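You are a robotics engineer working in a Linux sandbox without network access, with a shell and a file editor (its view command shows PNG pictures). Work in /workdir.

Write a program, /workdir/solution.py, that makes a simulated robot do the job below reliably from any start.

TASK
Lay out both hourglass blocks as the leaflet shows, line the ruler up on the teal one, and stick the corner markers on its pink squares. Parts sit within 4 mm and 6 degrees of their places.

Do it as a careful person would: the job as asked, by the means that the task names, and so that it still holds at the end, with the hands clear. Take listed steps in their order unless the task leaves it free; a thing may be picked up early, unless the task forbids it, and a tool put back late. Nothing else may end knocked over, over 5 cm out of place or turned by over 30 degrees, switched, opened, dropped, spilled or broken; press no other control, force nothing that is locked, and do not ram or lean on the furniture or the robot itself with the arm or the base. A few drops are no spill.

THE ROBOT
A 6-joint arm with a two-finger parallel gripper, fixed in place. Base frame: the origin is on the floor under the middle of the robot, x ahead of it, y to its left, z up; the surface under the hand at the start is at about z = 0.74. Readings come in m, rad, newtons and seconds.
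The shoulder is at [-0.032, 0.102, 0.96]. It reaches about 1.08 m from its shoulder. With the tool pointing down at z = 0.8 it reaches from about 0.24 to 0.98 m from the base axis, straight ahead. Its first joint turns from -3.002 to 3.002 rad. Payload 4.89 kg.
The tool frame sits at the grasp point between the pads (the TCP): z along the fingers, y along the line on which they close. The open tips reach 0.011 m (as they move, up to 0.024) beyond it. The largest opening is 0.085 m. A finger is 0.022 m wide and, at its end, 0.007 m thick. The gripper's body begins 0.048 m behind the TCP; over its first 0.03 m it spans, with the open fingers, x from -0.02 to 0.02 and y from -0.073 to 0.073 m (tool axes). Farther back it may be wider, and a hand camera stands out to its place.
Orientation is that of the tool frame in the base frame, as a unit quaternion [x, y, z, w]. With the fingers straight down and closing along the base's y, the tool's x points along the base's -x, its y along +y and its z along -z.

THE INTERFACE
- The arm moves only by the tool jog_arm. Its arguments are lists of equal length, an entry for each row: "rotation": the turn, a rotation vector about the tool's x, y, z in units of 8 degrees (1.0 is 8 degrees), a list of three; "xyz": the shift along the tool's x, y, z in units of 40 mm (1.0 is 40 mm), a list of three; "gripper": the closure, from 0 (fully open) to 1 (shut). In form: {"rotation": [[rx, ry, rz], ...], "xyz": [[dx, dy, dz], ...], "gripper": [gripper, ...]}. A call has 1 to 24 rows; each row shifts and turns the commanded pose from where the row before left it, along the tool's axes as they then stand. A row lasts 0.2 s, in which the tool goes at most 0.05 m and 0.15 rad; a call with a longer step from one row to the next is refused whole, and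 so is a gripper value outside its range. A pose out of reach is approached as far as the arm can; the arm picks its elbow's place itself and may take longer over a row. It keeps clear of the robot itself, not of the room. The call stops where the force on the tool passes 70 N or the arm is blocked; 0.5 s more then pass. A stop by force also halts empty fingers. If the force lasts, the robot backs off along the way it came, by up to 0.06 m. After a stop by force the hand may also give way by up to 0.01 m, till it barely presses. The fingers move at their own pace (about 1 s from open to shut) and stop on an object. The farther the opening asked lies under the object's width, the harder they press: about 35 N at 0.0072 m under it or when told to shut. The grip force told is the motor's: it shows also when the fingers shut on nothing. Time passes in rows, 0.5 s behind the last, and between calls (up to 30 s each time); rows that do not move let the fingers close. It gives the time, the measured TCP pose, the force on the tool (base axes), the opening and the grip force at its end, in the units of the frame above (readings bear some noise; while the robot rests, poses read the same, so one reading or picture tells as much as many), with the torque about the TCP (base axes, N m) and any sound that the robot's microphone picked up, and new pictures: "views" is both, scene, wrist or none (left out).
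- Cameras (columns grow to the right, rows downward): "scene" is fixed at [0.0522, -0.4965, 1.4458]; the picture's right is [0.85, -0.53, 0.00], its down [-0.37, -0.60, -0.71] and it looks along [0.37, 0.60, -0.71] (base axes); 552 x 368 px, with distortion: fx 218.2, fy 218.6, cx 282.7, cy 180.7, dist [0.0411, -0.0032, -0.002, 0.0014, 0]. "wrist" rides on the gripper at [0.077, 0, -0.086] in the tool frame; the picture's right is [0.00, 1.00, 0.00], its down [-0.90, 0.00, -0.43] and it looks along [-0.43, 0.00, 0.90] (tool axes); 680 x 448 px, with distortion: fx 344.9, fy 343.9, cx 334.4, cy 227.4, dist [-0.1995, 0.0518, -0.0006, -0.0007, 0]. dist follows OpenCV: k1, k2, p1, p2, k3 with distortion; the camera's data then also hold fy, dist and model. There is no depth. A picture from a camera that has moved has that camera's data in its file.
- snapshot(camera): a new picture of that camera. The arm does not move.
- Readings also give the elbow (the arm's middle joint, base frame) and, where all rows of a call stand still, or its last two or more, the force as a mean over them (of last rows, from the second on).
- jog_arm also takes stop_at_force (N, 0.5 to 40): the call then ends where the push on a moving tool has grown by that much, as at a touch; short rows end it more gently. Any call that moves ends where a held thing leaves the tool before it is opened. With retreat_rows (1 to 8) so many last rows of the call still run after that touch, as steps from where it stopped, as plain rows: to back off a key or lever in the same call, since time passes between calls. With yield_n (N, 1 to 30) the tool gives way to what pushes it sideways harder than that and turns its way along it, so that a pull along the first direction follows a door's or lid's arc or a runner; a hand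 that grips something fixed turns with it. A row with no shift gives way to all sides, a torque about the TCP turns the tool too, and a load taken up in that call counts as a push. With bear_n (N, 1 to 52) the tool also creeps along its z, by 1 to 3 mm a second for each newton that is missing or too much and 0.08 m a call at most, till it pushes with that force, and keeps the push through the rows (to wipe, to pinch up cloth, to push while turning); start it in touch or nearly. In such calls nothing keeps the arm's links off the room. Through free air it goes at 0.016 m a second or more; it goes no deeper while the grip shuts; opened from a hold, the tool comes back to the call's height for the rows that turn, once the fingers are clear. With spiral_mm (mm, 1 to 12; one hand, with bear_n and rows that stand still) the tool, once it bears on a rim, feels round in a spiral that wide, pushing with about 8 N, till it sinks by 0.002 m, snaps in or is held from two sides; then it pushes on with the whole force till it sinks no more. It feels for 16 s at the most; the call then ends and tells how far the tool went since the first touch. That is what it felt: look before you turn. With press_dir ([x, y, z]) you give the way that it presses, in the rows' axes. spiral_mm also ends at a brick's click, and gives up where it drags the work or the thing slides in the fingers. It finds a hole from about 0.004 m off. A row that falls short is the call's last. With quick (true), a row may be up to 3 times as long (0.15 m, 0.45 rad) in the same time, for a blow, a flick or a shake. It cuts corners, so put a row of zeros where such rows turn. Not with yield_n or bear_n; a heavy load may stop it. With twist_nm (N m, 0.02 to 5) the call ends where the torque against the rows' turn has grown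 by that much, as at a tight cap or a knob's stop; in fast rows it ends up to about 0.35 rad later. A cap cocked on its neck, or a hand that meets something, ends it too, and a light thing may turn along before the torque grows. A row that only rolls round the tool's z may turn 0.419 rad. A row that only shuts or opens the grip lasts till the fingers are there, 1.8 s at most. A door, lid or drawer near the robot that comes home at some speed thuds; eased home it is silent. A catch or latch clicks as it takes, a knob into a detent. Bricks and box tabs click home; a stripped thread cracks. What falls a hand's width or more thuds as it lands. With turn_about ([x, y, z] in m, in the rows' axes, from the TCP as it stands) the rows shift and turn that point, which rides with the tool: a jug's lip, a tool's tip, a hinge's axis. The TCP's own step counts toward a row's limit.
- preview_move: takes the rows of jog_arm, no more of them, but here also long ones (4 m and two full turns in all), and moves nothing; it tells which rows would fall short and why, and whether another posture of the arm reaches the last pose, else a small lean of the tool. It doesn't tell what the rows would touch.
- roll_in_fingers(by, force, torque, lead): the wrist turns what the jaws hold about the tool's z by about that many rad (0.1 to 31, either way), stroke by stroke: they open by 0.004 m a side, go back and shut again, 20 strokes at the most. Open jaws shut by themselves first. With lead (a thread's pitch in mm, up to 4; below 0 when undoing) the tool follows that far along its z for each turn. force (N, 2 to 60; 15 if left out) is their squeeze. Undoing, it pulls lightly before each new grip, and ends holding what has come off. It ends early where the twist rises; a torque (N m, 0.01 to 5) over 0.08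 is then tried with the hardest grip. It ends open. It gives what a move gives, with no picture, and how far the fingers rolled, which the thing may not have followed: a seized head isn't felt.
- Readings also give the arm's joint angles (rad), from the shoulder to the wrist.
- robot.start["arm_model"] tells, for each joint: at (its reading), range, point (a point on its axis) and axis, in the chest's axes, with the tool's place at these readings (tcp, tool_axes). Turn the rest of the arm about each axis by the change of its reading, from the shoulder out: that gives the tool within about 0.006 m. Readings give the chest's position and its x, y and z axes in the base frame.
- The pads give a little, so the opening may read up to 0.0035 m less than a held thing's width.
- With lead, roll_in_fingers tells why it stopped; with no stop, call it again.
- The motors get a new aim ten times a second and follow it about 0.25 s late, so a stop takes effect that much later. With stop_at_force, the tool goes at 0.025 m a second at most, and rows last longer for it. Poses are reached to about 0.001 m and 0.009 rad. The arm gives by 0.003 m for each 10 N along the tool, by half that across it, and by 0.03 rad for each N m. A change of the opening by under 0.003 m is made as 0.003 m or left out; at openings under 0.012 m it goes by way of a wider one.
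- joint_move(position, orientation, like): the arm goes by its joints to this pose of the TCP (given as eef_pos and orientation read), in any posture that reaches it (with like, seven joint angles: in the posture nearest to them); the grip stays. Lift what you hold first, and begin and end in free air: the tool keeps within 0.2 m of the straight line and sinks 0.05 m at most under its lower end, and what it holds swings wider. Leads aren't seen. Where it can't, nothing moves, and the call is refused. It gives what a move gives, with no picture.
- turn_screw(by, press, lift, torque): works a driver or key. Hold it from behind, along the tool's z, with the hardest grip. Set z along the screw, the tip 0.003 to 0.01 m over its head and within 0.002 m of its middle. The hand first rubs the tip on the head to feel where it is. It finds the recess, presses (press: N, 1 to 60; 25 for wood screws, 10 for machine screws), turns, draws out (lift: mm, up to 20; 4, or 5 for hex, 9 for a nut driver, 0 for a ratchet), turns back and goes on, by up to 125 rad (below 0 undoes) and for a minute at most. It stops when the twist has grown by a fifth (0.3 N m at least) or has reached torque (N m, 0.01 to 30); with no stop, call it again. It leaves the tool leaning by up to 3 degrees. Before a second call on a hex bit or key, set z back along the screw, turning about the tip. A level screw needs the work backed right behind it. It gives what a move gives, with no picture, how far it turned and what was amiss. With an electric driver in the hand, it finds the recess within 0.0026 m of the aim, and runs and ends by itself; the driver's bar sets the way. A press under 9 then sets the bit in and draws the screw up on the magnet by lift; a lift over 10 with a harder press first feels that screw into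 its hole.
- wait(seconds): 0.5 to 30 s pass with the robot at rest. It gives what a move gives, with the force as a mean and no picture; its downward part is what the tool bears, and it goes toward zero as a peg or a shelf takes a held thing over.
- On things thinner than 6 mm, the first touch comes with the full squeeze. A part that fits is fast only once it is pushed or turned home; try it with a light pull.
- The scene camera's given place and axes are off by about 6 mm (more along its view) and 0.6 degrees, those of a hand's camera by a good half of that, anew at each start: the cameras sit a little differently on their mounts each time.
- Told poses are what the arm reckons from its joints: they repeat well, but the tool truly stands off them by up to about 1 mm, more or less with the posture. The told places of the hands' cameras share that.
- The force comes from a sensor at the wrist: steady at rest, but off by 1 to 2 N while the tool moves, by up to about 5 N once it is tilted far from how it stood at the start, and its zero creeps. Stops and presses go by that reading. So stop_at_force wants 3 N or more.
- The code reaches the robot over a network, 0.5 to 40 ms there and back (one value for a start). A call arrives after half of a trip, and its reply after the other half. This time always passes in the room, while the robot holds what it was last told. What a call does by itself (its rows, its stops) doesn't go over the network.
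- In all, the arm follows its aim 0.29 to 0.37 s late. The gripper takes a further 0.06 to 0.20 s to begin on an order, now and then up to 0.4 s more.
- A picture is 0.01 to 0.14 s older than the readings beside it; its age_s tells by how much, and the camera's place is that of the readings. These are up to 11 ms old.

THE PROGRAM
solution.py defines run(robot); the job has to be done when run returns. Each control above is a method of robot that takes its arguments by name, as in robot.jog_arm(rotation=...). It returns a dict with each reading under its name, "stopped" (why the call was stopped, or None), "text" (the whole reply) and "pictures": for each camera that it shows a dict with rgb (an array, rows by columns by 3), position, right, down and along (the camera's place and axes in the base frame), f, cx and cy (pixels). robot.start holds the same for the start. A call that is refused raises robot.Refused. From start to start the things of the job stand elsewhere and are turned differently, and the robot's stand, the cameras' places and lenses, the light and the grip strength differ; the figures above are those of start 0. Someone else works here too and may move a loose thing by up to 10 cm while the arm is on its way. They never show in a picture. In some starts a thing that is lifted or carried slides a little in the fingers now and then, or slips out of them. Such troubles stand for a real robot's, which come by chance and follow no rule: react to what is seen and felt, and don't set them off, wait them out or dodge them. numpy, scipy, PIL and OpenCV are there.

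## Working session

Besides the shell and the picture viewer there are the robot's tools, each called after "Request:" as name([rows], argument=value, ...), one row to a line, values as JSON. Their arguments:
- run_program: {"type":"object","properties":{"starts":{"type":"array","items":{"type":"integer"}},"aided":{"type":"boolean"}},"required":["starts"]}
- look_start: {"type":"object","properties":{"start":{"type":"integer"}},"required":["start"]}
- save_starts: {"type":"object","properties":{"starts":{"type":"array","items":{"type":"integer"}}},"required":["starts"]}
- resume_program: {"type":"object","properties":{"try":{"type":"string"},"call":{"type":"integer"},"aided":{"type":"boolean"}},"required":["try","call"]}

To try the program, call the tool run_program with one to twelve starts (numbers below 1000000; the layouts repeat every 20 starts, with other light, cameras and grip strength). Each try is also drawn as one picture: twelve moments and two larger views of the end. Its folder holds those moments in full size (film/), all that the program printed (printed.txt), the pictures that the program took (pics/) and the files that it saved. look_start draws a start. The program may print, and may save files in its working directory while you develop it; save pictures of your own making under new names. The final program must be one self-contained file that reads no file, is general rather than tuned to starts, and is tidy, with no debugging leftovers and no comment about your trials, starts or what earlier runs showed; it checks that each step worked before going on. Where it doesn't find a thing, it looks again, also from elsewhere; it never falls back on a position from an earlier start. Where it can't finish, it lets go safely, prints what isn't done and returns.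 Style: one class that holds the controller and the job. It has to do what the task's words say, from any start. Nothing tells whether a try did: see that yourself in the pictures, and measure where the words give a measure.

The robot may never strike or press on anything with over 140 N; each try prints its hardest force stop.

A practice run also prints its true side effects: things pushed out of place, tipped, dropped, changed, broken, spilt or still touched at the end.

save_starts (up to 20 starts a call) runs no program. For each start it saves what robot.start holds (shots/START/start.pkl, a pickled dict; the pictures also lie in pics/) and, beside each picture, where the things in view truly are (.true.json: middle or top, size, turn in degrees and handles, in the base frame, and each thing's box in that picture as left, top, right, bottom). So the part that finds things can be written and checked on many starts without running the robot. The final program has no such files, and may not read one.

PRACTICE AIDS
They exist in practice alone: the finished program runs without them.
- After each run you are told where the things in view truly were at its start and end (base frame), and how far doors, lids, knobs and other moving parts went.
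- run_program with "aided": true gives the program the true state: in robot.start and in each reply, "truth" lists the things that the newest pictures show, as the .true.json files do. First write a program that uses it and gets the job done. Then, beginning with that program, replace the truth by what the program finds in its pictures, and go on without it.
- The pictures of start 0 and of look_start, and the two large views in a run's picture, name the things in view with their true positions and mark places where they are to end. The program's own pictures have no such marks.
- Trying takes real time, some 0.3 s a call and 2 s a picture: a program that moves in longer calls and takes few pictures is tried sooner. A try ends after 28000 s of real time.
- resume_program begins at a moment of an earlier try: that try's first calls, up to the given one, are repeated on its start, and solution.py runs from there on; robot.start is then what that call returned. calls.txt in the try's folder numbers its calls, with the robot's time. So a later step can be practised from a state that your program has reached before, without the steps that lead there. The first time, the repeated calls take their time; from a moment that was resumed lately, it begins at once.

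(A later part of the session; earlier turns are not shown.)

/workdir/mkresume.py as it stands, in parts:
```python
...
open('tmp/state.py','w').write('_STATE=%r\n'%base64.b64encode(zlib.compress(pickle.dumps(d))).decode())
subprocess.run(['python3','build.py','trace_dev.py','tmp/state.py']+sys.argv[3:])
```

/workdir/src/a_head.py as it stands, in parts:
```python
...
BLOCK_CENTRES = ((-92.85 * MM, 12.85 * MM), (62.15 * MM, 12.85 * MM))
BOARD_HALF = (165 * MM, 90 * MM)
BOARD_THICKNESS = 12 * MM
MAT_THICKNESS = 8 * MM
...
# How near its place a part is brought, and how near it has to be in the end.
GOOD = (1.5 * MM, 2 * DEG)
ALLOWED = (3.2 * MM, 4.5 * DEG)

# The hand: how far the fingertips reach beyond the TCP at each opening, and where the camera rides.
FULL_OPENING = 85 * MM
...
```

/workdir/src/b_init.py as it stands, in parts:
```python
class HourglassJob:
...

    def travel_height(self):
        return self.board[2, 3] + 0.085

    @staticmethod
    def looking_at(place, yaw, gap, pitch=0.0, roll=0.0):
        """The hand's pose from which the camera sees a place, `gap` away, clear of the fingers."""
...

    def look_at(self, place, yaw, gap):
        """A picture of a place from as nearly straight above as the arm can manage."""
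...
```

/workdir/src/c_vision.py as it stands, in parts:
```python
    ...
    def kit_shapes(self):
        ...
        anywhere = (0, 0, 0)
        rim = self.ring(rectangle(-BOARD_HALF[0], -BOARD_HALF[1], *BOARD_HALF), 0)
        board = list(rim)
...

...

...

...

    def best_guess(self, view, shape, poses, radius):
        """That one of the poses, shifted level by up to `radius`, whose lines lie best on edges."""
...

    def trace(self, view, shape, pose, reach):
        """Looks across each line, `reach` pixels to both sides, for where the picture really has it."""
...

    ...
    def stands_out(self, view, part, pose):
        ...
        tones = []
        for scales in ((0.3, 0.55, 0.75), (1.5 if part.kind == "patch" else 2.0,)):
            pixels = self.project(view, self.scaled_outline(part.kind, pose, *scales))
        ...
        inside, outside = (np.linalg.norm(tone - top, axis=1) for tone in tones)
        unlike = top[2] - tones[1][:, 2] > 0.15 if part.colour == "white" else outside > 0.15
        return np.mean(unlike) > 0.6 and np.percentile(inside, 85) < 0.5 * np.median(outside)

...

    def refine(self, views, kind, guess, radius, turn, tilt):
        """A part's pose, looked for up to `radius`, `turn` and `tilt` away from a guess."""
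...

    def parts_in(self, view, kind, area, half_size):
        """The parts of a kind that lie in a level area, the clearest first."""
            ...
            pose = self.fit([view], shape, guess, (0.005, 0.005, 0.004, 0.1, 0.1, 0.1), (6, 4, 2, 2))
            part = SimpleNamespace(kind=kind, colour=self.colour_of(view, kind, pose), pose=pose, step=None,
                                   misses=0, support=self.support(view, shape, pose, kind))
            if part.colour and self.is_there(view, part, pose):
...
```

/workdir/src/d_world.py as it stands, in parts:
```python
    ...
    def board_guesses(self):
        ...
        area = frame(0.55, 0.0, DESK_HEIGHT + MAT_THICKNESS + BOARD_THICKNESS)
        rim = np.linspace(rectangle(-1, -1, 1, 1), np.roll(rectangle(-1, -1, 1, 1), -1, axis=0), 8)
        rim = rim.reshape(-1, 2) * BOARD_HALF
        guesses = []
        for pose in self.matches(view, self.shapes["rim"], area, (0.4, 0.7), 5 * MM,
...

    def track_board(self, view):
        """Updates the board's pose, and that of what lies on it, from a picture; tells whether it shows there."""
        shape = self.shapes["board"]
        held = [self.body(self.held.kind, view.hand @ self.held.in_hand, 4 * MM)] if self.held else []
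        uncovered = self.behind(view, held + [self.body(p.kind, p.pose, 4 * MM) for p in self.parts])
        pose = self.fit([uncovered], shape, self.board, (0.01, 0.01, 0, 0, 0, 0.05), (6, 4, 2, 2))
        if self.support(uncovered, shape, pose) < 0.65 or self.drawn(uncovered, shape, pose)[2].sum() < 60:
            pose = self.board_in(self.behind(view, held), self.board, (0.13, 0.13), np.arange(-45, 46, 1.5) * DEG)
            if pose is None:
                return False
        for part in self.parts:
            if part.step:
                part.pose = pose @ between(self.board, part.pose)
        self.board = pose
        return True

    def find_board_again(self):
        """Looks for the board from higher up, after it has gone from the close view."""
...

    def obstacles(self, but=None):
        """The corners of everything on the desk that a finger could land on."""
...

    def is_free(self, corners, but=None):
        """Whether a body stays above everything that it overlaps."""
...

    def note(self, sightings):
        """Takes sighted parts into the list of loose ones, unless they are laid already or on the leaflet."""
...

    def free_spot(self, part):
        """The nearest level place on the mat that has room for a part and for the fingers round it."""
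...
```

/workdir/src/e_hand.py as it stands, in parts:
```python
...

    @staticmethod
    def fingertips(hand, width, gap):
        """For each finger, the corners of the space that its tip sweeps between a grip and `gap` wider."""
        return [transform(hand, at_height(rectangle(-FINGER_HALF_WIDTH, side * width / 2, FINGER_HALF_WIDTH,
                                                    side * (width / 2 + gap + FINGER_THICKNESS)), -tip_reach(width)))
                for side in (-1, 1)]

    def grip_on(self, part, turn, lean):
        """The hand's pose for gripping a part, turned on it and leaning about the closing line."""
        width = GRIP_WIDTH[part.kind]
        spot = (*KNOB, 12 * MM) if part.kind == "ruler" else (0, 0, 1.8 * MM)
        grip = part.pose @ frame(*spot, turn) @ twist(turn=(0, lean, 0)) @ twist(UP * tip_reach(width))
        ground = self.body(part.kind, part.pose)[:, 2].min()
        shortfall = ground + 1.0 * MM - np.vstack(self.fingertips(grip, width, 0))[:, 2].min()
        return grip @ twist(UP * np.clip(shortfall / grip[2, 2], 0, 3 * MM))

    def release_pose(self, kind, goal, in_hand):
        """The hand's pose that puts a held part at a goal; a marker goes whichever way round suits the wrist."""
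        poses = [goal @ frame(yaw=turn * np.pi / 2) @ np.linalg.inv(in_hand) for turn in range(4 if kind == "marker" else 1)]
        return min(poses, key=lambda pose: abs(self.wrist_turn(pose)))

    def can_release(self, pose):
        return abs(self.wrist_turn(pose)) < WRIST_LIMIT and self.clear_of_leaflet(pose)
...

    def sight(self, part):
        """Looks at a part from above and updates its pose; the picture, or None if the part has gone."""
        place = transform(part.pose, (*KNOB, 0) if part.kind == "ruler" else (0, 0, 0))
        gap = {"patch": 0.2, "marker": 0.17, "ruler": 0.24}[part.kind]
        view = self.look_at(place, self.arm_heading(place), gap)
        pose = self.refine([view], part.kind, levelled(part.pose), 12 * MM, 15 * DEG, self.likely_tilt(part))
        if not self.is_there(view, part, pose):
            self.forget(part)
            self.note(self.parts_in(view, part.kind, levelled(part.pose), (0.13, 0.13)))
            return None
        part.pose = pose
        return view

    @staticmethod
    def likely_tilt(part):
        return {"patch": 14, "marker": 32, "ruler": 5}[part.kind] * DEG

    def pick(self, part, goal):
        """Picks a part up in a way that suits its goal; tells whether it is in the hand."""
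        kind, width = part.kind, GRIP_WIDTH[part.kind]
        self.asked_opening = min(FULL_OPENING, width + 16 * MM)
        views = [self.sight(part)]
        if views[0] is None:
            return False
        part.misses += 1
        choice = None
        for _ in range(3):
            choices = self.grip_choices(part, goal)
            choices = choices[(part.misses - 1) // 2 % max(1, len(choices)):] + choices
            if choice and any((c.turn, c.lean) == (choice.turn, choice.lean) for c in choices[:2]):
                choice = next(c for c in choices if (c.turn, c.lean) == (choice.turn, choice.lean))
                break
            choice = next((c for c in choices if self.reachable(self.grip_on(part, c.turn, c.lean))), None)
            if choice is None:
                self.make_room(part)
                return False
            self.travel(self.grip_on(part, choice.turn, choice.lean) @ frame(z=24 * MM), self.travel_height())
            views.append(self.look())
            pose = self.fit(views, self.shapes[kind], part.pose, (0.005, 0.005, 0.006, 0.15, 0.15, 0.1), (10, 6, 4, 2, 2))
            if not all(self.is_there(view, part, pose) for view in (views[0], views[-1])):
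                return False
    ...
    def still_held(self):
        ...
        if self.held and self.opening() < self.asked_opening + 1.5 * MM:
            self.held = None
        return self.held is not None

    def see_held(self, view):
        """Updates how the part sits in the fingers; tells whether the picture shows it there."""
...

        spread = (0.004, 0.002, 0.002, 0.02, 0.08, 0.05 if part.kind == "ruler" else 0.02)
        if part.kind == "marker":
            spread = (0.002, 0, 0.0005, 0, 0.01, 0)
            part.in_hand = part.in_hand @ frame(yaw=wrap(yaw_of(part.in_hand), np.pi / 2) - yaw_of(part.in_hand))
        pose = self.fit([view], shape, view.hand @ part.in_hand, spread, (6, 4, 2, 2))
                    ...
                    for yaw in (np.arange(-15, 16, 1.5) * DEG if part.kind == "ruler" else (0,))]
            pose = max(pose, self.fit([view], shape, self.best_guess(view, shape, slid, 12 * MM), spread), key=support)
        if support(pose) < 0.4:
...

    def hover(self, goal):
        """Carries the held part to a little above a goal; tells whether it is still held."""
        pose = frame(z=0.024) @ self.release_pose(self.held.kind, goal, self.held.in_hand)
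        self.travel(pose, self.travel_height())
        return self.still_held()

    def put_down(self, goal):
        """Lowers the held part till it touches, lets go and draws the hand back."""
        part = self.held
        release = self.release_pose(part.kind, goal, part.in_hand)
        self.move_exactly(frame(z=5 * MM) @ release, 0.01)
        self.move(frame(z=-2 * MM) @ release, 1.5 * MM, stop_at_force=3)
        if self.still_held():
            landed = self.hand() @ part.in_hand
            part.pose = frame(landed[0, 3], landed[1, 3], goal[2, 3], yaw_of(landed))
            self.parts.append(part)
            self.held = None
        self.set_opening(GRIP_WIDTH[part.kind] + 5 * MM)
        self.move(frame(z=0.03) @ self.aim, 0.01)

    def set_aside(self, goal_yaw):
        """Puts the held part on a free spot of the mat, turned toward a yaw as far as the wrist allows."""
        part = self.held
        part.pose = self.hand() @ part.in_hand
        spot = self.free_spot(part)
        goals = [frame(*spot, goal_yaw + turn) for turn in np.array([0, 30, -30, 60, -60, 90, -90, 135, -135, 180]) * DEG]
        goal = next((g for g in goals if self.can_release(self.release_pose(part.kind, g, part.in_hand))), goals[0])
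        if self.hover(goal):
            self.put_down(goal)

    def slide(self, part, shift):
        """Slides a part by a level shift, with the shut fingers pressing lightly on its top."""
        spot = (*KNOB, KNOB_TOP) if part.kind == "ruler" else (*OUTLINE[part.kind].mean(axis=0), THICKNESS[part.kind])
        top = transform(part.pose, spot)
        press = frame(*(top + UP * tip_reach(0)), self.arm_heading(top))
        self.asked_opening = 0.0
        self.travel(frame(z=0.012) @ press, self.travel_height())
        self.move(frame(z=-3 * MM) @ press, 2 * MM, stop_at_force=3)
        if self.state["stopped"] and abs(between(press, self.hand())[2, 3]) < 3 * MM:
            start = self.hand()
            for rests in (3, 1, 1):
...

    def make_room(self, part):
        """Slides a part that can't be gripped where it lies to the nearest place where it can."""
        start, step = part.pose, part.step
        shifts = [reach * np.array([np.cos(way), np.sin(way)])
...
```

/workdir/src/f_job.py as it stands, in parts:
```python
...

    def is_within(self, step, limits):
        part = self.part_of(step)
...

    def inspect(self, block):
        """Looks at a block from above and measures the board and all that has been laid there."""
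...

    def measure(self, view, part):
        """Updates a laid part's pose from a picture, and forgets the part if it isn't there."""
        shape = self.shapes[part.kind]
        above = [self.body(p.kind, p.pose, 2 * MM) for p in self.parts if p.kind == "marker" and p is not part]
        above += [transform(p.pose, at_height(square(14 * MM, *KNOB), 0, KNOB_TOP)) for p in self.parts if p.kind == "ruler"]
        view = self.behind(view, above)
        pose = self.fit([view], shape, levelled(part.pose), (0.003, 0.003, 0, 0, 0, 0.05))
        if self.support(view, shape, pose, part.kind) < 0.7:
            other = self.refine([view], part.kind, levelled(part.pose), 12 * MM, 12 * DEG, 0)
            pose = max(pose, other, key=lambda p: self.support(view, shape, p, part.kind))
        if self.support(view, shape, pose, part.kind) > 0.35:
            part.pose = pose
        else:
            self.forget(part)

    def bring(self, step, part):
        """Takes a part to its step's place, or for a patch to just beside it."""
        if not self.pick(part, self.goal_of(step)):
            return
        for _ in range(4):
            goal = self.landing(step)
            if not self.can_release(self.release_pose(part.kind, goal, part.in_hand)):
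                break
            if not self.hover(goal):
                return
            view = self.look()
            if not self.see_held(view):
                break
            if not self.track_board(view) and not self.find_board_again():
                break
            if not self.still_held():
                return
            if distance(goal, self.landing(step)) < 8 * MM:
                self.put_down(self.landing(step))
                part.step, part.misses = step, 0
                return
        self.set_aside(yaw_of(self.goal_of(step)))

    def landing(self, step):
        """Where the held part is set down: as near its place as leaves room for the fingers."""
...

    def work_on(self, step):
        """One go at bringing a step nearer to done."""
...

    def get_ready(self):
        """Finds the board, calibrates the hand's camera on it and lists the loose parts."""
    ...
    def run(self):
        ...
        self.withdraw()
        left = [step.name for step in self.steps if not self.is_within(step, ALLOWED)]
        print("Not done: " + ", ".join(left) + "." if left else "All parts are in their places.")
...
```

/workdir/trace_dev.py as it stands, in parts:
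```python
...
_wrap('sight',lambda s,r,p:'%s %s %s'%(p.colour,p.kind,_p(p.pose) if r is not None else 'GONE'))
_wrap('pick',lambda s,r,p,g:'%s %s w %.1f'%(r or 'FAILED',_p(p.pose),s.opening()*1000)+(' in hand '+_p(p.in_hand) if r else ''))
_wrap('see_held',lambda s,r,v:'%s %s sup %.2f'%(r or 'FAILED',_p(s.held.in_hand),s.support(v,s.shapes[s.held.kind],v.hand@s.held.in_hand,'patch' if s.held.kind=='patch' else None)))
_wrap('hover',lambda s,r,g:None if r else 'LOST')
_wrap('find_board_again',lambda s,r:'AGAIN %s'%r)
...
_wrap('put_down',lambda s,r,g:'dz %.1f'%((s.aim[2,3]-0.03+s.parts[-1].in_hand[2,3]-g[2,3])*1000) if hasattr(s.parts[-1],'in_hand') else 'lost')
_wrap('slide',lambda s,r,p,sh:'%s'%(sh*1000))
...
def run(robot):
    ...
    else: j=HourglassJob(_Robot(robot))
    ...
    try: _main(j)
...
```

View /workdir/tmp/a.png

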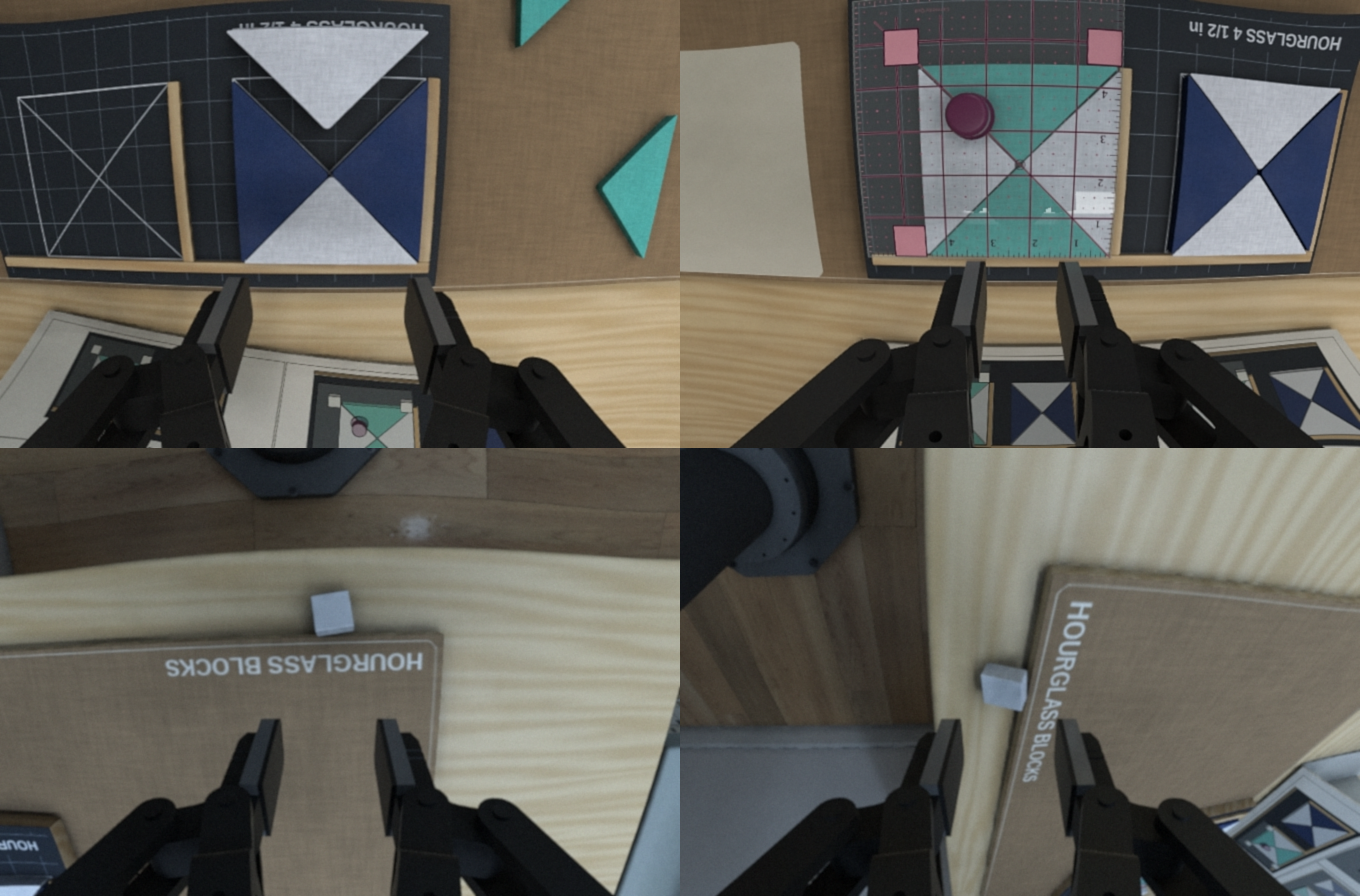

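```bash
cd /workdir; cp -r src tmp/src_v1; python3 - <<'E'
import re
def sub(f,old,new):
    s=open(f).read(); assert old in s,(f,old[:60]); open(f,'w').write(s.replace(old,new))
def cut(f,a,b,new):
    s=open(f).read(); i=s.index(a); j=s.index(b,i) if b else len(s); open(f,'w').write(s[:i]+new+s[j:])

sub('src/a_head.py','''GOOD = (1.5 * MM, 2 * DEG)
''','''GOOD = {"patch": (2.0 * MM, 2.5 * DEG), "ruler": (1.8 * MM, 1.0 * DEG), "marker": (1.8 * MM, 3.5 * DEG)}
''')
sub('src/b_init.py','''        self.held = None
''','''        self.held = None
        self.failures = []
        self.unsearched = []
''')
cut('src/b_init.py','    def travel_height','    @staticmethod\n    def looking_at','''    def travel_height(self):
        """The hand's height at which whatever it carries clears everything on the desk."""
        return max(self.board[2, 3] + 0.02, *(corners[:, 2].max() for corners in self.obstacles())) + 0.048

''')
cut('src/b_init.py','    def look_at(',None,'''    def look_at(self, place, yaw, gap, rolls=(0.0,)):
        """A picture of a place from as nearly straight above as the arm can manage, or rolled to one side."""
        for pitch, roll in product(np.array([10, 0, -10, -20, -30]) * DEG, rolls):
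            pose = self.looking_at(place, yaw, gap, pitch, roll)
            if self.clear_of_leaflet(pose) and self.reachable(pose):
                self.travel(pose, self.travel_height())
                break
        return self.look()
''')

cut('src/c_vision.py','    def best_guess(','    def trace(','''    def best_shift(self, view, shape, pose, shifts):
        """How well one of the shifts brings the shape's lines onto edges, and the pose after it."""
        pixels, directions, seen = self.drawn(view, shape, pose)
        if seen.sum() < 10:
            return 0.0, pose
        moves = self.project(view, pose[:3, 3] + shifts) - self.project(view, pose[:3, 3])
        field = self.sample(view.field, pixels[seen][None] + moves[:, None])
        scores = np.einsum("spc,pc->s", field, self.doubled(directions[seen])) / (seen.sum() + 10)
        return scores.max(), frame(*shifts[scores.argmax()]) @ pose

    def search(self, views, shape, poses, radius, spread):
        """The best fit that starts from one of the poses, shifted level by up to `radius`.

        The first view tells the shift, and a second one how far along the line of sight the shape is.
        """
        sight = poses[0][:3, 3] - self.camera(views[0])[:3, 3]
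        step = 1.5 * np.linalg.norm(sight) / views[0].focal[0]
        offsets = np.arange(-int(radius / step), int(radius / step) + 1) * step
        across = np.array(list(product(offsets, offsets, [0.0])))
        along = np.arange(-25, 26)[:, None] * MM * sight / np.linalg.norm(sight)
        scored = []
        for pose in poses:
            total = 0.0
            for view, shifts in zip(views, (across, along)):
                score, pose = self.best_shift(view, shape, pose, shifts)
                total += score
            scored.append((total, pose))
        best = sorted(scored, key=lambda entry: -entry[0])[:len(poses) // 40 + 1]
        return max((self.fit(views, shape, pose, spread, (4, 3, 2, 2)) for _, pose in best),
                   key=lambda pose: sum(self.support(view, shape, pose) for view in views))

''')
cut('src/c_vision.py','    def refine(','    def parts_in(','''    @staticmethod
    def variants(kind, pose, tilts=()):
        """A part's pose, turned about its middle by small steps and tilted every way by each of the tilts."""
        grain, count = {"patch": (3, 5), "marker": (7.5, 6), "ruler": (1.5, 8)}[kind]
        leans = [(0, 0, 0)] + [(tilt * np.cos(way), tilt * np.sin(way), 0)
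                               for tilt in np.array(tilts) * DEG for way in np.arange(0, 360, 30) * DEG]
        middle = UP * THICKNESS[kind] / 2
        return [pose @ twist(middle, lean) @ frame(*-middle, turn * grain * DEG)
                for turn in range(-count, count + 1) for lean in leans]

    def locate(self, views, part):
        """A part's pose from two views, looked for lying level and then leaning; None if it isn't there."""
        shape, found = self.shapes[part.kind], []
        for tilts in ((), {"patch": (8, 16, 24), "marker": (12, 24, 36, 48), "ruler": (6,)}[part.kind]):
            pose = self.search(views, shape, self.variants(part.kind, levelled(part.pose), tilts), 15 * MM, ANY_WAY)
            if all(self.is_there(view, part, pose) for view in views):
                found.append((np.mean([self.support(view, shape, pose) for view in views]), pose))
                if found[-1][0] > 0.85:
                    break
        return max(found, key=lambda entry: entry[0])[1] if found else None

''')
sub('src/a_head.py','''# The hand: how far''','''# How far a fit may shift and turn a part that lies anyhow, and one that lies flat at a known height.
ANY_WAY = (0.005, 0.005, 0.005, 0.15, 0.15, 0.1)
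FLAT = (0.005, 0.005, 0, 0, 0, 0.1)

# The hand: how far''')
sub('src/c_vision.py','''            part = SimpleNamespace(kind=kind, colour=self.colour_of(view, kind, pose), pose=pose, step=None,
                                   misses=0, support=self.support(view, shape, pose, kind))''','''            part = SimpleNamespace(kind=kind, colour=self.colour_of(view, kind, pose), pose=pose, step=None,
                                   support=self.support(view, shape, pose, kind))''')
sub('src/c_vision.py','''for scales in ((0.3, 0.55, 0.75), (''','''for scales in ((0.3, 0.6), (''')
sub('src/c_vision.py','''top[2] - tones[1][:, 2] > 0.15 if''','''top[2] - tones[1][:, 2] > 0.08 if''')
sub('src/c_vision.py','''np.percentile(inside, 85) < 0.5 * np.median(outside)''','''np.percentile(inside, 75) < 0.6 * np.median(outside)''')

cut('src/d_world.py','    def track_board(','    def find_board_again','''    def track_board(self, view):
        """Updates the board's pose, and that of what is laid on it, from a picture; tells whether it shows there."""
        shape = self.shapes["board"]
        held = [self.cover(self.held.kind, view.hand @ self.held.in_hand)] if self.held else []
        uncovered = self.behind(view, held + [self.cover(part.kind, part.pose) for part in self.parts])
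        pose = self.fit([uncovered], shape, self.board, FLAT, (6, 4, 2, 2))
        if self.support(uncovered, shape, pose) < 0.6 or self.drawn(uncovered, shape, pose)[2].sum() < 60:
            pose = self.board_in(self.behind(view, held), self.board, (0.13, 0.13), np.arange(-45, 46, 1.5) * DEG)
            if pose is None:
                return False
        for part in self.parts:
            if part.step:
                part.pose = pose @ between(self.board, part.pose)
        self.board = pose
        return True

''')
cut('src/d_world.py','    def obstacles(','    def is_free','''    def cover(self, kind, pose):
        """The corners of what can't be seen through in a part, with a margin; of the ruler, that is its knob."""
        if kind == "ruler":
            return transform(pose, at_height(square(13 * MM, *KNOB), 0, KNOB_TOP))
        return self.body(kind, pose, 2.5 * MM)

    def obstacles(self, but=None):
        """The corners of everything on the desk that a finger could land on, the mat first."""
        fixed = [transform(self.mat, at_height(rectangle(*MAT), 0)), transform(self.board, at_height(BOARD, 0))]
        fixed += [transform(self.board, at_height(rectangle(*fence), FENCE_HEIGHT)) for fence in FENCES]
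        others = [part for part in self.parts if part is not but]
        return (fixed + [self.body(part.kind, part.pose) for part in others]
                + [self.cover(part.kind, part.pose) for part in others if part.kind == "ruler"])

''')
sub('src/a_head.py','''BOARD_HALF = (165 * MM, 90 * MM)
''','''BOARD = np.array([(-165, -90), (165, -90), (165, 90), (-165, 90)]) * MM
''')
sub('src/c_vision.py','rectangle(-BOARD_HALF[0], -BOARD_HALF[1], *BOARD_HALF)','BOARD')
sub('src/d_world.py','''        rim = np.linspace(rectangle(-1, -1, 1, 1), np.roll(rectangle(-1, -1, 1, 1), -1, axis=0), 8)
        rim = rim.reshape(-1, 2) * BOARD_HALF
''','''        rim = np.linspace(BOARD, np.roll(BOARD, -1, axis=0), 8).reshape(-1, 2)
''')
cut('src/d_world.py','    def note(','    def free_spot','''    def note(self, view, seen):
        """Takes a sighted part into the list, unless it is known already or only a picture on the leaflet."""
        def apart(part):
            tops = np.array([transform(p.pose, UP * THICKNESS[p.kind]) for p in (part, seen)])
            scale = np.linalg.norm(tops[1] - self.camera(view)[:3, 3]) / view.focal[0]
            return np.linalg.norm(np.subtract(*self.project(view, tops))) * scale

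        x, y = between(self.mat, seen.pose)[:2, 3]
        if abs(x) < 0.27 and y > 0.15:
            return
        twins = [part for part in self.parts if (part.kind, part.colour) == (seen.kind, seen.colour)
                 and (part.kind == "ruler" or apart(part) < 15 * MM)]
        if not twins:
            self.parts.append(seen)
        elif twins[0].step is None and seen.support > twins[0].support - 0.05:
            twins[0].pose, twins[0].support = seen.pose, seen.support

    def forget(self, part):
        self.parts = [other for other in self.parts if other is not part]

    def scan(self, place, gap):
        """Looks at a place on the desk and notes the parts round it, on the mat or on top of the blocks."""
        area = frame(*place[:2], self.mat[2, 3], yaw_of(self.mat))
        view = self.look_at(area[:3, 3], yaw_of(area) + np.pi / 2, gap)
        areas = [(area, (0.58 * gap, 0.5 * gap))]
        if any(part.step for part in self.parts) and distance(area, self.board) < 0.3:
            areas.insert(0, (self.board @ frame(z=THICKNESS["patch"]), BOARD[2]))
        for kind, (area, half_size) in product(THICKNESS, areas):
            for seen in self.parts_in(view, kind, area, half_size):
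                self.note(view, seen)

    def survey(self, wanted=None):
        """Looks the desk over for loose parts; then again from nearer, till the wanted step has a promising one."""
        self.parts = [part for part in self.parts if part.step]
        for across in (0.0, 0.3, -0.32):
            self.scan(transform(self.mat, (across, -0.07, 0)), 0.47)
        further = [(0.0, 0.0), (-0.25, 0.03), (-0.25, -0.16), (-0.48, -0.14), (-0.48, 0.08), (0.0, -0.17),
                   (0.25, -0.16), (0.42, -0.14), (0.42, 0.08), (0.25, 0.03)]
        for place in further:
            if wanted is None or any(self.failures_at(part) == 0 for part in self.spares(wanted)):
                return
            self.scan(transform(self.mat, (*place, 0)), 0.3)

    def spares(self, step):
        return [p for p in self.parts if p.step is None and (p.kind, p.colour) == (step.kind, step.colour)]

    def failures_at(self, part):
        """How often picking has failed where a part lies."""
        return sum(kind == part.kind and distance(pose, part.pose) < 20 * MM for kind, pose in self.failures)

''')

cut('src/e_hand.py','    def sight(','    def see_held(','''    def sight(self, part):
        """Looks at a part from two sides and updates its pose; the pictures, or None if it isn't there."""
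        place = transform(part.pose, (*KNOB, 0) if part.kind == "ruler" else (0, 0, 0))
        gap = {"patch": 0.2, "marker": 0.17, "ruler": 0.24}[part.kind]
        side = 20 * DEG * (-1) ** self.failures_at(part)
        views = [self.look_at(place, self.arm_heading(place), gap, rolls) for rolls in ((0.0,), (side, -side))]
        pose = self.locate(views, part)
        if pose is None:
            self.failures.append((part.kind, part.pose))
            self.forget(part)
            self.unsearched.append(place)
            return None
        part.pose = self.settled(part.kind, pose)
        return views

    def pick(self, part, goal, views):
        """Picks up a part just sighted, in a way that suits its goal; tells whether it is in the hand."""
        kind, width = part.kind, GRIP_WIDTH[part.kind]
        choices = [choice for choice in self.grip_choices(part, goal)]
        first = self.failures_at(part) // 2 % max(1, len(choices))
        self.failures.append((kind, part.pose))
        choice = next((choice for choice in choices[first:] + choices[:first]
                       if self.reachable(self.grip_on(part, choice.turn, choice.lean))), None)
        if choice is None:
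            self.make_room(part)
            return False
        self.asked_opening = width + 2 * choice.gap
        self.travel(self.grip_on(part, choice.turn, choice.lean) @ frame(z=24 * MM), self.travel_height())
        views = [*views, self.look()]
        pose = self.fit(views, self.shapes[kind], part.pose, ANY_WAY)
        if self.support(views[-1], self.shapes[kind], pose) < 0.45:
            return False
        part.pose = self.settled(kind, pose)
        grip = self.grip_on(part, choice.turn, choice.lean)
        self.move_exactly(grip @ frame(z=(KNOB_TOP - 8 * MM) if kind == "ruler" else 10 * MM), 0.01)
        self.move(grip, 3 * MM, stop_at_force=5)
        if between(grip, self.hand())[2, 3] < 2.5 * MM:
            self.set_opening(width - 5 * MM)
            if abs(self.opening() - width) < 3 * MM:
                self.failures.pop()
                self.forget(part)
                self.held, part.step, part.in_hand = part, None, between(self.hand(), part.pose)
                self.move(frame(z=0.025) @ self.aim, 0.01)
                return self.still_held()
            self.set_opening(width + 2 * choice.gap)
        self.move(self.aim @ frame(z=0.03), 0.015)
        return False

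    def still_held(self):
        """Whether the fingers still press on the part; if not, the place under them has to be searched."""
        if self.held and self.opening() < self.asked_opening + 1.5 * MM:
            self.held = None
            self.unsearched.append(self.hand()[:3, 3])
        return self.held is not None

''')
sub('src/e_hand.py','choices = [choice for choice in self.grip_choices(part, goal)]','choices = self.grip_choices(part, goal)')
sub('src/e_hand.py','''        spread = (0.004, 0.002, 0.002, 0.02, 0.08, 0.05 if part.kind == "ruler" else 0.02)
        if part.kind == "marker":
            spread = (0.002, 0, 0.0005, 0, 0.01, 0)
''','''        spread = (0.004, 0.002, 0.002, 0.02, 0.08, 0.05 if part.kind == "ruler" else 0.02)
        if part.kind == "marker":
            spread = (0.0003, 0, 0.0008, 0, 0.01, 0)
''')
sub('src/e_hand.py','self.fit([view], shape, self.best_guess(view, shape, slid, 12 * MM), spread)','self.search([view], shape, slid, 12 * MM, spread)')
cut('src/e_hand.py','    def hover(','    def make_room','''    def hover(self, goal):
        """Carries the held part to a little above a goal; tells whether it got there."""
        pose = frame(z=0.024) @ self.release_pose(self.held.kind, goal, self.held.in_hand)
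        arrived = self.travel(pose, self.travel_height())
        return self.still_held() and arrived

    def lower(self, goal):
        """Lowers the held part onto a goal; tells whether it got there with nothing in its way."""
        release = self.release_pose(self.held.kind, goal, self.held.in_hand)
        if self.move_exactly(frame(z=11 * MM) @ release, 0.01):
            self.move(frame(z=-2.5 * MM) @ release, 2 * MM, stop_at_force=3)
        return self.still_held() and self.hand()[2, 3] < release[2, 3] + 3 * MM

    def let_go(self, height):
        """Opens the fingers from a part that rests at a height, and draws the hand back."""
        part, self.held = self.held, None
        landed = self.hand() @ part.in_hand
        part.pose = frame(landed[0, 3], landed[1, 3], height, yaw_of(landed))
        self.parts.append(part)
        self.set_opening(GRIP_WIDTH[part.kind] + 5 * MM)
        self.move(frame(z=0.03) @ self.aim, 0.01)

    def set_aside(self, goal_yaw):
        """Puts the held part on a free spot of the mat, turned toward a yaw as far as the wrist allows."""
        part = self.held
        part.pose = self.hand() @ part.in_hand
        spot = self.free_spot(part)
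        goals = [frame(*spot, goal_yaw + turn) for turn in np.array([0, 30, -30, 60, -60, 90, -90, 135, -135, 180]) * DEG]
        goal = next((g for g in goals if self.can_release(self.release_pose(part.kind, g, part.in_hand))), goals[0])
        self.hover(goal)
        if self.held:
            self.lower(goal)
        if self.held:
            self.let_go(goal[2, 3])

    def slide(self, part, shift):
        """Slides a part by a level shift, the shut fingers pressing lightly on it; tells whether it was felt."""
        spot = (*KNOB, KNOB_TOP) if part.kind == "ruler" else (*OUTLINE[part.kind].mean(axis=0), THICKNESS[part.kind])
        top = transform(part.pose, spot)
        press = frame(*(top + UP * tip_reach(0)), self.arm_heading(top))
        self.asked_opening = 0.0
        self.travel(frame(z=0.012) @ press, self.travel_height())
        self.move(frame(z=-3 * MM) @ press, 2 * MM, stop_at_force=3)
        felt = bool(self.state["stopped"]) and abs(between(press, self.hand())[2, 3]) < 3 * MM
        if felt:
            start = self.hand()
            for rests in (3, 1, 1):
                left = shift - (self.hand()[:2, 3] - start[:2, 3])
                if np.linalg.norm(left) < 0.5 * MM:
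                    break
                goal = frame(*left) @ self.aim
                self.follow([self.aim] * rests + self.route(self.aim, goal, 2 * MM), bear_n=4)
                self.aim[2, 3] = self.hand()[2, 3]
            part.pose = frame(*(self.hand()[:2, 3] - start[:2, 3])) @ part.pose
        self.move(frame(z=0.02) @ self.aim, 0.01)
        return felt

''')
sub('src/e_hand.py','start, step = part.pose, part.step','start = part.pose')

cut('src/f_job.py','    def is_within(','    def inspect(','''    def is_near(self, part, step, limits):
        """Whether a part lies within a distance and an angle of a step's place."""
        error = between(self.goal_of(step), part.pose)
        turn = wrap(yaw_of(error), np.pi / 2 if step.kind == "marker" else 2 * np.pi)
        return (np.linalg.norm(error[:2, 3]) < limits[0] and abs(turn) < limits[1]
                and abs(error[2, 3]) < 2 * MM and tilt_of(error) < 2 * DEG)

    def is_done(self, step, at_last=False):
        part = self.part_of(step)
        return bool(part) and self.is_near(part, step, ALLOWED if at_last or step.trims >= 3 else GOOD[step.kind])

''')
cut('src/f_job.py','    def measure(','    def landing(','''    def measure(self, view, part):
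        """Updates a laid part's pose from a picture; if it isn't there, its place has to be searched."""
        shape = self.shapes[part.kind]
        others = [p for p in self.parts if p is not part and p.pose[2, 3] > part.pose[2, 3] + 2 * MM]
        covers = [self.cover(p.kind, p.pose) for p in others + [part] * (part.kind == "ruler")]
        view = self.behind(view, covers + ([self.cover(self.held.kind, view.hand @ self.held.in_hand)] if self.held else []))
        pose = self.fit([view], shape, levelled(part.pose), FLAT)
        if self.support(view, shape, pose) < 0.7:
            other = self.search([view], shape, self.variants(part.kind, levelled(part.pose)), 12 * MM, FLAT)
            pose = max(pose, other, key=lambda p: self.support(view, shape, p))
        if self.support(view, shape, pose) > 0.45 and (part.kind != "patch" or self.colour_of(view, "patch", pose) == part.colour):
            part.pose = pose
        else:
            self.forget(part)
            self.unsearched.append(part.pose[:3, 3])

    def lay(self, step):
        """Takes the held part to its step's place, or for a patch to just beside it; else sets it aside."""
        part = self.held
        for _ in range(4):
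            goal = self.landing(step)
            if not self.can_release(self.release_pose(part.kind, goal, part.in_hand)) or not self.hover(goal):
                break
            view = self.look()
            if not self.see_held(view) or not (self.track_board(view) or self.find_board_again()):
                break
            if not self.still_held():
                break
            if distance(goal, self.landing(step)) < 8 * MM:
                if self.lower(self.landing(step)):
                    self.let_go(goal[2, 3])
                    part.step = step
                    return
                self.unsearched.append(goal[:3, 3])
                break
        if self.still_held():
            self.set_aside(yaw_of(self.goal_of(step)))

''')
cut('src/f_job.py','    def work_on(','    def get_ready(','''    def choose(self, step):
        """The most promising loose part for a step, looked for anew if there is none."""
        if all(self.failures_at(part) > 1 for part in self.spares(step)):
            self.survey(step)
        goal = self.goal_of(step)
        return min(self.spares(step), default=None,
                   key=lambda part: 5 * (self.failures_at(part) + distance(part.pose, goal) - 2 * part.support)
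                   - 20 * self.is_on_board(part) + min((c.cost for c in self.grip_choices(part, goal)), default=15))

    def is_on_board(self, part):
        return overlap(self.body(part.kind, part.pose), transform(self.board, at_height(BOARD * 0.92, 0)))

    def in_the_way(self, step, part):
        """The topmost of what has to go before a step: strays on the board, and later parts on top of its own."""
        goal = self.goal_of(step)
        strays = [p for p in self.parts if p.step is None and self.is_on_board(p) and self.failures_at(p) < 3]
        on_top = [p for p in self.parts if p.step and p.step.block == step.block and p.pose[2, 3] > goal[2, 3] + 2 * MM]
        topmost = max(strays + on_top, key=lambda p: p.pose[2, 3], default=None)
        return None if topmost is part else topmost

    def clear_away(self, part):
        views = self.sight(part)
        if views and self.is_on_board(part) and self.pick(part, levelled(part.pose), views):
            self.set_aside(yaw_of(part.pose))

    def work_on(self, step):
        """One go at bringing a step nearer to done."""
        part, goal = self.part_of(step) or self.choose(step), self.goal_of(step)
        if part is None:
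            step.tries += 3
        elif self.in_the_way(step, part):
            self.clear_away(self.in_the_way(step, part))
        elif part.step and part.kind == "patch" and self.is_near(part, step, SLIDING):
            step.trims += distance(part.pose, goal) < 5 * MM
            if not self.slide(part, goal[:2, 3] - part.pose[:2, 3]):
                part.step = None
        else:
            was_laid, part.step = bool(part.step), None
            step.trims += was_laid
            self.asked_opening = GRIP_WIDTH[part.kind] + 16 * MM
            views = self.sight(part)
            if views and not was_laid and self.is_near(part, step, SLIDING if part.kind == "patch" else GOOD[part.kind]):
                part.step = step
            elif views and self.pick(part, goal, views):
                self.lay(step)
        while self.unsearched:
            self.scan(self.unsearched.pop(), 0.3)
        if self.part_of(step):
            self.inspect(step.block)

    def do_steps(self):
        """Works on the first step that isn't done, till a last look at both blocks finds none."""
        checked = False
        while True:
            step = next((step for step in self.steps if not self.is_done(step)), None)
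            if step is None and checked or step is not None and step.tries >= 20:
                return
            checked = step is None
            if checked:
                for block in range(len(BLOCK_CENTRES)):
                    self.inspect(block)
            else:
                step.tries += 1
                self.work_on(step)

''')
sub('src/f_job.py','if not self.is_within(step, ALLOWED)]','if not self.is_done(step, at_last=True)]')
sub('src/a_head.py','''ALLOWED = (3.2 * MM, 4.5 * DEG)
''','''ALLOWED = (3.2 * MM, 4.5 * DEG)
SLIDING = (45 * MM, 2.5 * DEG)
''')

s=open('trace_dev.py').read()
s=s.replace("if not hasattr(robot,'replay'):","if type(robot).__name__!='Fake':")
s=s.replace("_V=[];","import builtins as _b\n_T=[]\ndef print(*a):\n    _T.append(' '.join(map(str,a)))\n    if _L.get('loud') or _T[-1].startswith(('Not done','All parts','The ')): _b.print(*a)\n_V=[];")
s=s.replace("            _pk.dump((dict","            open('trace.txt','w').write('\\n'.join(_T)+'\\n')\n            _pk.dump((dict")
s=s.replace("    _L['job']=j; t0","    _L['loud']=type(robot).__name__=='Fake'; _L['job']=j; t0")
s=s.replace("lambda s,r,p,g:'%s %s w","lambda s,r,p,g,v:'%s %s w")
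s=s.replace("None if r else 'LOST'","None if r else 'FAILED'")
s=re.sub(r"_wrap\('put_down'.*\n","_wrap('lower',lambda s,r,g:'%s dz %.1f'%(r or 'FAILED',((s.hand()@s.held.in_hand)[2,3]-g[2,3])*1000) if s.held else 'LOST')\n_wrap('clear_away',lambda s,r,p:'CLEAR')\n_wrap('scan',lambda s,r,p,g:'SCAN '+_loose(s) if g<0.4 else None)\n",s)
s=re.sub(r"_wrap\('survey'.*\n","def _loose(s): return ' '.join('%s-%s'%(p.colour[0],p.kind[0])+str((between(s.mat,p.pose)[:3,3]*1000).round().astype(int).tolist()).replace(' ','') for p in s.parts if not p.step)\n_wrap('survey',lambda s,r,*a:_loose(s))\n",s)
s=s.replace("lambda s,r,p,sh:'%s'%(sh*1000)","lambda s,r,p,sh:'%s %s'%(r or 'FAILED',sh*1000)")
open('trace_dev.py','w').write(s)
E
python3 build.py trace_dev.py; python3 -c "import solution"; python3 - <<'E'
import json
for s in range(20):
    T={}
    for c in ('scene','wrist'):
        try:
            for t in json.load(open(f'/workdir/shots/{s}/pics/000_{c}.true.json'))['things']: T[tuple(t['centre'])]=t
        except Exception as e: pass
    print(s,[(t['name'].split()[-1][0],t['tilt']) for t in T.values() if t.get('tilt',0)>2 and 'leaflet' not in t['name']],end='; ')
E
```

```text
0 [('m', 33)]; 1 [('m', 33)]; 2 [('m', 29)]; 3 [('r', 5), ('m', 27)]; 4 [('p', 16)]; 5 []; 6 [('p', 10), ('p', 11), ('m', 34)]; 7 [('p', 8), ('p', 11), ('m', 29)]; 8 []; 9 [('m', 29)]; 10 []; 11 [('p', 12)]; 12 []; 13 []; 14 [('m', 30)]; 15 [('m', 27), ('m', 31)]; 16 [('m', 23)]; 17 [('m', 28)]; 18 [('p', 10), ('p', 15)]; 19 [('p', 13)]; 
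```

Request:
run_program(starts=[0,1,3,6], aided=true)

```text
start 0: the program ran to its end; ended at 514 s after 415 calls; force stops 0; side effects: none; picture: runs/010_start0/film.png
truly, at the start (base frame, m): gridded layout board middle [0.573, 0.322, 0.756], turned -45.0 degrees; white triangle patch middle [0.43, 0.494, 0.752], turned 45.0 degrees; navy triangle patch middle [0.169, 0.478, 0.752], turned 117.0 degrees; white triangle patch middle [0.731, -0.08, 0.752], turned 57.0 degrees; navy triangle patch middle [0.395, 0.21, 0.752], turned -69.0 degrees; teal triangle patch middle [0.364, 0.56, 0.752], turned 45.0 degrees; white triangle patch middle [0.653, 0.038, 0.752], turned -152.0 degrees; teal triangle patch middle [0.31, 0.36, 0.752], turned 104.0 degrees; white triangle patch middle [0.506, 0.134, 0.752], turned -108.0 degrees; knobbed square ruler middle [0.834, 0.111, 0.761], turned 76.0 degrees; white corner marker middle [0.35, 0.462, 0.752], turned 117.0 degrees; white corner marker middle [0.377, 0.658, 0.752], turned -144.0 degrees; white corner marker middle [0.28, 0.632, 0.749], turned -45.0 degrees; brown project board middle [0.535, 0.283, 0.744], turned -45.0 degrees; hourglass blocks leaflet middle [0.735, 0.512, 0.873], turned -45.0 degrees
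truly, at the end (base frame, m): gridded layout board middle [0.574, 0.322, 0.756], turned -45.0 degrees; white triangle patch middle [0.537, 0.418, 0.764], turned -45.0 degrees; navy triangle patch middle [0.539, 0.377, 0.764], turned -135.0 degrees; white triangle patch middle [0.648, 0.266, 0.764], turned -134.0 degrees; navy triangle patch middle [0.496, 0.418, 0.764], turned 45.0 degrees; teal triangle patch middle [0.648, 0.308, 0.764], turned -45.0 degrees; white triangle patch middle [0.496, 0.376, 0.764], turned 135.0 degrees; teal triangle patch middle [0.606, 0.267, 0.764], turned 135.0 degrees; white triangle patch middle [0.606, 0.308, 0.764], turned 45.0 degrees; knobbed square ruler middle [0.627, 0.261, 0.781], turned -45.0 degrees; white corner marker middle [0.709, 0.275, 0.775], turned 135.0 degrees; white corner marker middle [0.627, 0.194, 0.775], turned -136.0 degrees; white corner marker middle [0.547, 0.273, 0.775], turned -135.0 degrees; brown project board middle [0.535, 0.283, 0.744], turned -45.0 degrees; hourglass blocks leaflet middle [0.735, 0.512, 0.873], turned -45.0 degrees
All parts are in their places.

start 1: the program ran to its end; ended at 723 s after 615 calls; force stops 0; side effects: none; picture: runs/010_start1/film.png
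truly, at the start (base frame, m): gridded layout board middle [0.498, 0.254, 0.756], turned -46.0 degrees; white triangle patch middle [0.354, 0.441, 0.752], turned 59.0 degrees; navy triangle patch middle [0.176, 0.406, 0.752], turned -136.0 degrees; white triangle patch middle [0.678, -0.131, 0.752], turned -44.0 degrees; navy triangle patch middle [0.308, 0.237, 0.752], turned -58.0 degrees; teal triangle patch middle [0.292, 0.495, 0.752], turned 44.0 degrees; white triangle patch middle [0.558, -0.042, 0.752], turned -125.0 degrees; teal triangle patch middle [0.241, 0.339, 0.752], turned -136.0 degrees; white triangle patch middle [0.387, 0.099, 0.752], turned 114.0 degrees; knobbed square ruler middle [0.778, -0.016, 0.761], turned -44.0 degrees; white corner marker middle [0.216, 0.237, 0.751], turned -176.0 degrees; white corner marker middle [0.079, 0.427, 0.752], turned 131.0 degrees; hourglass blocks leaflet middle [0.645, 0.461, 0.873], turned -54.0 degrees; brown project board middle [0.459, 0.216, 0.744], turned -46.0 degrees
truly, at the end (base frame, m): gridded layout board middle [0.499, 0.255, 0.756], turned -46.0 degrees; white triangle patch middle [0.464, 0.351, 0.764], turned -46.0 degrees; navy triangle patch middle [0.463, 0.31, 0.764], turned -136.0 degrees; white triangle patch middle [0.531, 0.241, 0.764], turned 44.0 degrees; navy triangle patch middle [0.423, 0.351, 0.764], turned 44.0 degrees; teal triangle patch middle [0.572, 0.24, 0.764], turned -46.0 degrees; white triangle patch middle [0.572, 0.198, 0.764], turned -135.0 degrees; teal triangle patch middle [0.531, 0.199, 0.764], turned 135.0 degrees; white triangle patch middle [0.422, 0.31, 0.764], turned 134.0 degrees; knobbed square ruler middle [0.551, 0.192, 0.781], turned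 -46.0 degrees; white corner marker middle [0.216, 0.237, 0.751], turned -176.0 degrees; white corner marker middle [0.55, 0.124, 0.775], turned 44.0 degrees; white corner marker middle [0.632, 0.205, 0.775], turned -136.0 degrees; brown project board middle [0.459, 0.216, 0.744], turned -46.0 degrees; hourglass blocks leaflet middle [0.645, 0.461, 0.873], turned -54.0 degrees
Not done: corner marker 3.

start 3: the program ran to its end; ended at 504 s after 397 calls; force stops 0; side effects: none; picture: runs/010_start3/film.png
truly, at the start (base frame, m): gridded layout board middle [0.68, 0.286, 0.756], turned -45.0 degrees; white triangle patch middle [0.536, 0.458, 0.752], turned 45.0 degrees; navy triangle patch middle [0.355, 0.434, 0.752], turned -135.0 degrees; white triangle patch middle [0.873, -0.096, 0.752], turned -75.0 degrees; navy triangle patch middle [0.51, 0.186, 0.752], turned -64.0 degrees; teal triangle patch middle [0.458, 0.649, 0.752], turned 110.0 degrees; white triangle patch middle [0.762, -0.023, 0.752], turned -158.0 degrees; teal triangle patch middle [0.405, 0.277, 0.752], turned 101.0 degrees; white triangle patch middle [0.625, 0.112, 0.752], turned -45.0 degrees; knobbed square ruler middle [0.976, 0.143, 0.761], turned -47.0 degrees; white corner marker middle [0.319, 0.517, 0.752], turned -32.0 degrees; white corner marker middle [0.267, 0.387, 0.748], turned -127.0 degrees; white corner marker middle [0.25, 0.422, 0.752], turned 127.0 degrees
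truly, at the end (base frame, m): gridded layout board middle [0.68, 0.287, 0.756], turned -45.0 degrees; white triangle patch middle [0.643, 0.383, 0.764], turned -45.0 degrees; navy triangle patch middle [0.643, 0.342, 0.764], turned -136.0 degrees; white triangle patch middle [0.753, 0.232, 0.764], turned -135.0 degrees; navy triangle patch middle [0.602, 0.383, 0.764], turned 45.0 degrees; teal triangle patch middle [0.712, 0.232, 0.764], turned 135.0 degrees; white triangle patch middle [0.602, 0.341, 0.764], turned 135.0 degrees; teal triangle patch middle [0.753, 0.273, 0.764], turned -45.0 degrees; white triangle patch middle [0.712, 0.273, 0.764], turned 45.0 degrees; knobbed square ruler middle [0.733, 0.226, 0.781], turned -45.0 degrees; white corner marker middle [0.652, 0.238, 0.775], turned -45.0 degrees; white corner marker middle [0.814, 0.238, 0.775], turned -135.0 degrees; white corner marker middle [0.733, 0.158, 0.775], turned 134.0 degrees; brown project board middle [0.641, 0.248, 0.744], turned -45.0 degrees; hourglass blocks leaflet middle [0.843, 0.471, 0.873], turned -40.0 degrees
All parts are in their places.

start 6: the program ran to its end; ended at 1430 s after 1122 calls; force stops 0; side effects: none; picture: runs/010_start6/film.png
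truly, at the start (base frame, m): gridded layout board middle [0.573, 0.18, 0.756], turned -45.0 degrees; white triangle patch middle [0.43, 0.352, 0.752], turned 45.0 degrees; navy triangle patch middle [0.231, 0.459, 0.749], turned -140.0 degrees; white triangle patch middle [0.765, -0.166, 0.752], turned -43.0 degrees; navy triangle patch middle [0.43, 0.112, 0.752], turned -50.0 degrees; teal triangle patch middle [0.364, 0.418, 0.752], turned 45.0 degrees; white triangle patch middle [0.635, -0.079, 0.752], turned -135.0 degrees; teal triangle patch middle [0.29, 0.155, 0.75], turned 14.0 degrees; white triangle patch middle [0.523, -0.038, 0.752], turned 90.0 degrees; knobbed square ruler middle [0.846, 0.002, 0.761], turned 136.0 degrees; white corner marker middle [0.351, 0.536, 0.752], turned 124.0 degrees; white corner marker middle [0.166, 0.376, 0.749], turned 134.0 degrees; white corner marker middle [0.238, 0.225, 0.752], turned -52.0 degrees; brown project board middle [0.535, 0.141, 0.744], turned -45.0 degrees
truly, at the end (base frame, m): gridded layout board middle [0.573, 0.181, 0.756], turned -45.0 degrees; white triangle patch middle [0.538, 0.277, 0.764], turned -45.0 degrees; navy triangle patch middle [0.538, 0.235, 0.764], turned -135.0 degrees; white triangle patch middle [0.606, 0.167, 0.764], turned 45.0 degrees; navy triangle patch middle [0.496, 0.276, 0.764], turned 45.0 degrees; teal triangle patch middle [0.647, 0.167, 0.764], turned -45.0 degrees; white triangle patch middle [0.647, 0.126, 0.764], turned -135.0 degrees; teal triangle patch middle [0.29, 0.155, 0.75], turned 14.0 degrees; white triangle patch middle [0.496, 0.234, 0.764], turned 135.0 degrees; knobbed square ruler middle [0.846, 0.002, 0.761], turned 136.0 degrees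; white corner marker middle [0.351, 0.536, 0.752], turned 124.0 degrees; white corner marker middle [0.166, 0.376, 0.749], turned 134.0 degrees; white corner marker middle [0.238, 0.225, 0.752], turned -52.0 degrees; brown project board middle [0.535, 0.142, 0.744], turned -45.0 degrees; hourglass blocks leaflet middle [0.718, 0.36, 0.873], turned -49.0 degrees
Not done: the teal front patch of block 2, the ruler, corner marker 1, corner marker 2, corner marker 3.
```

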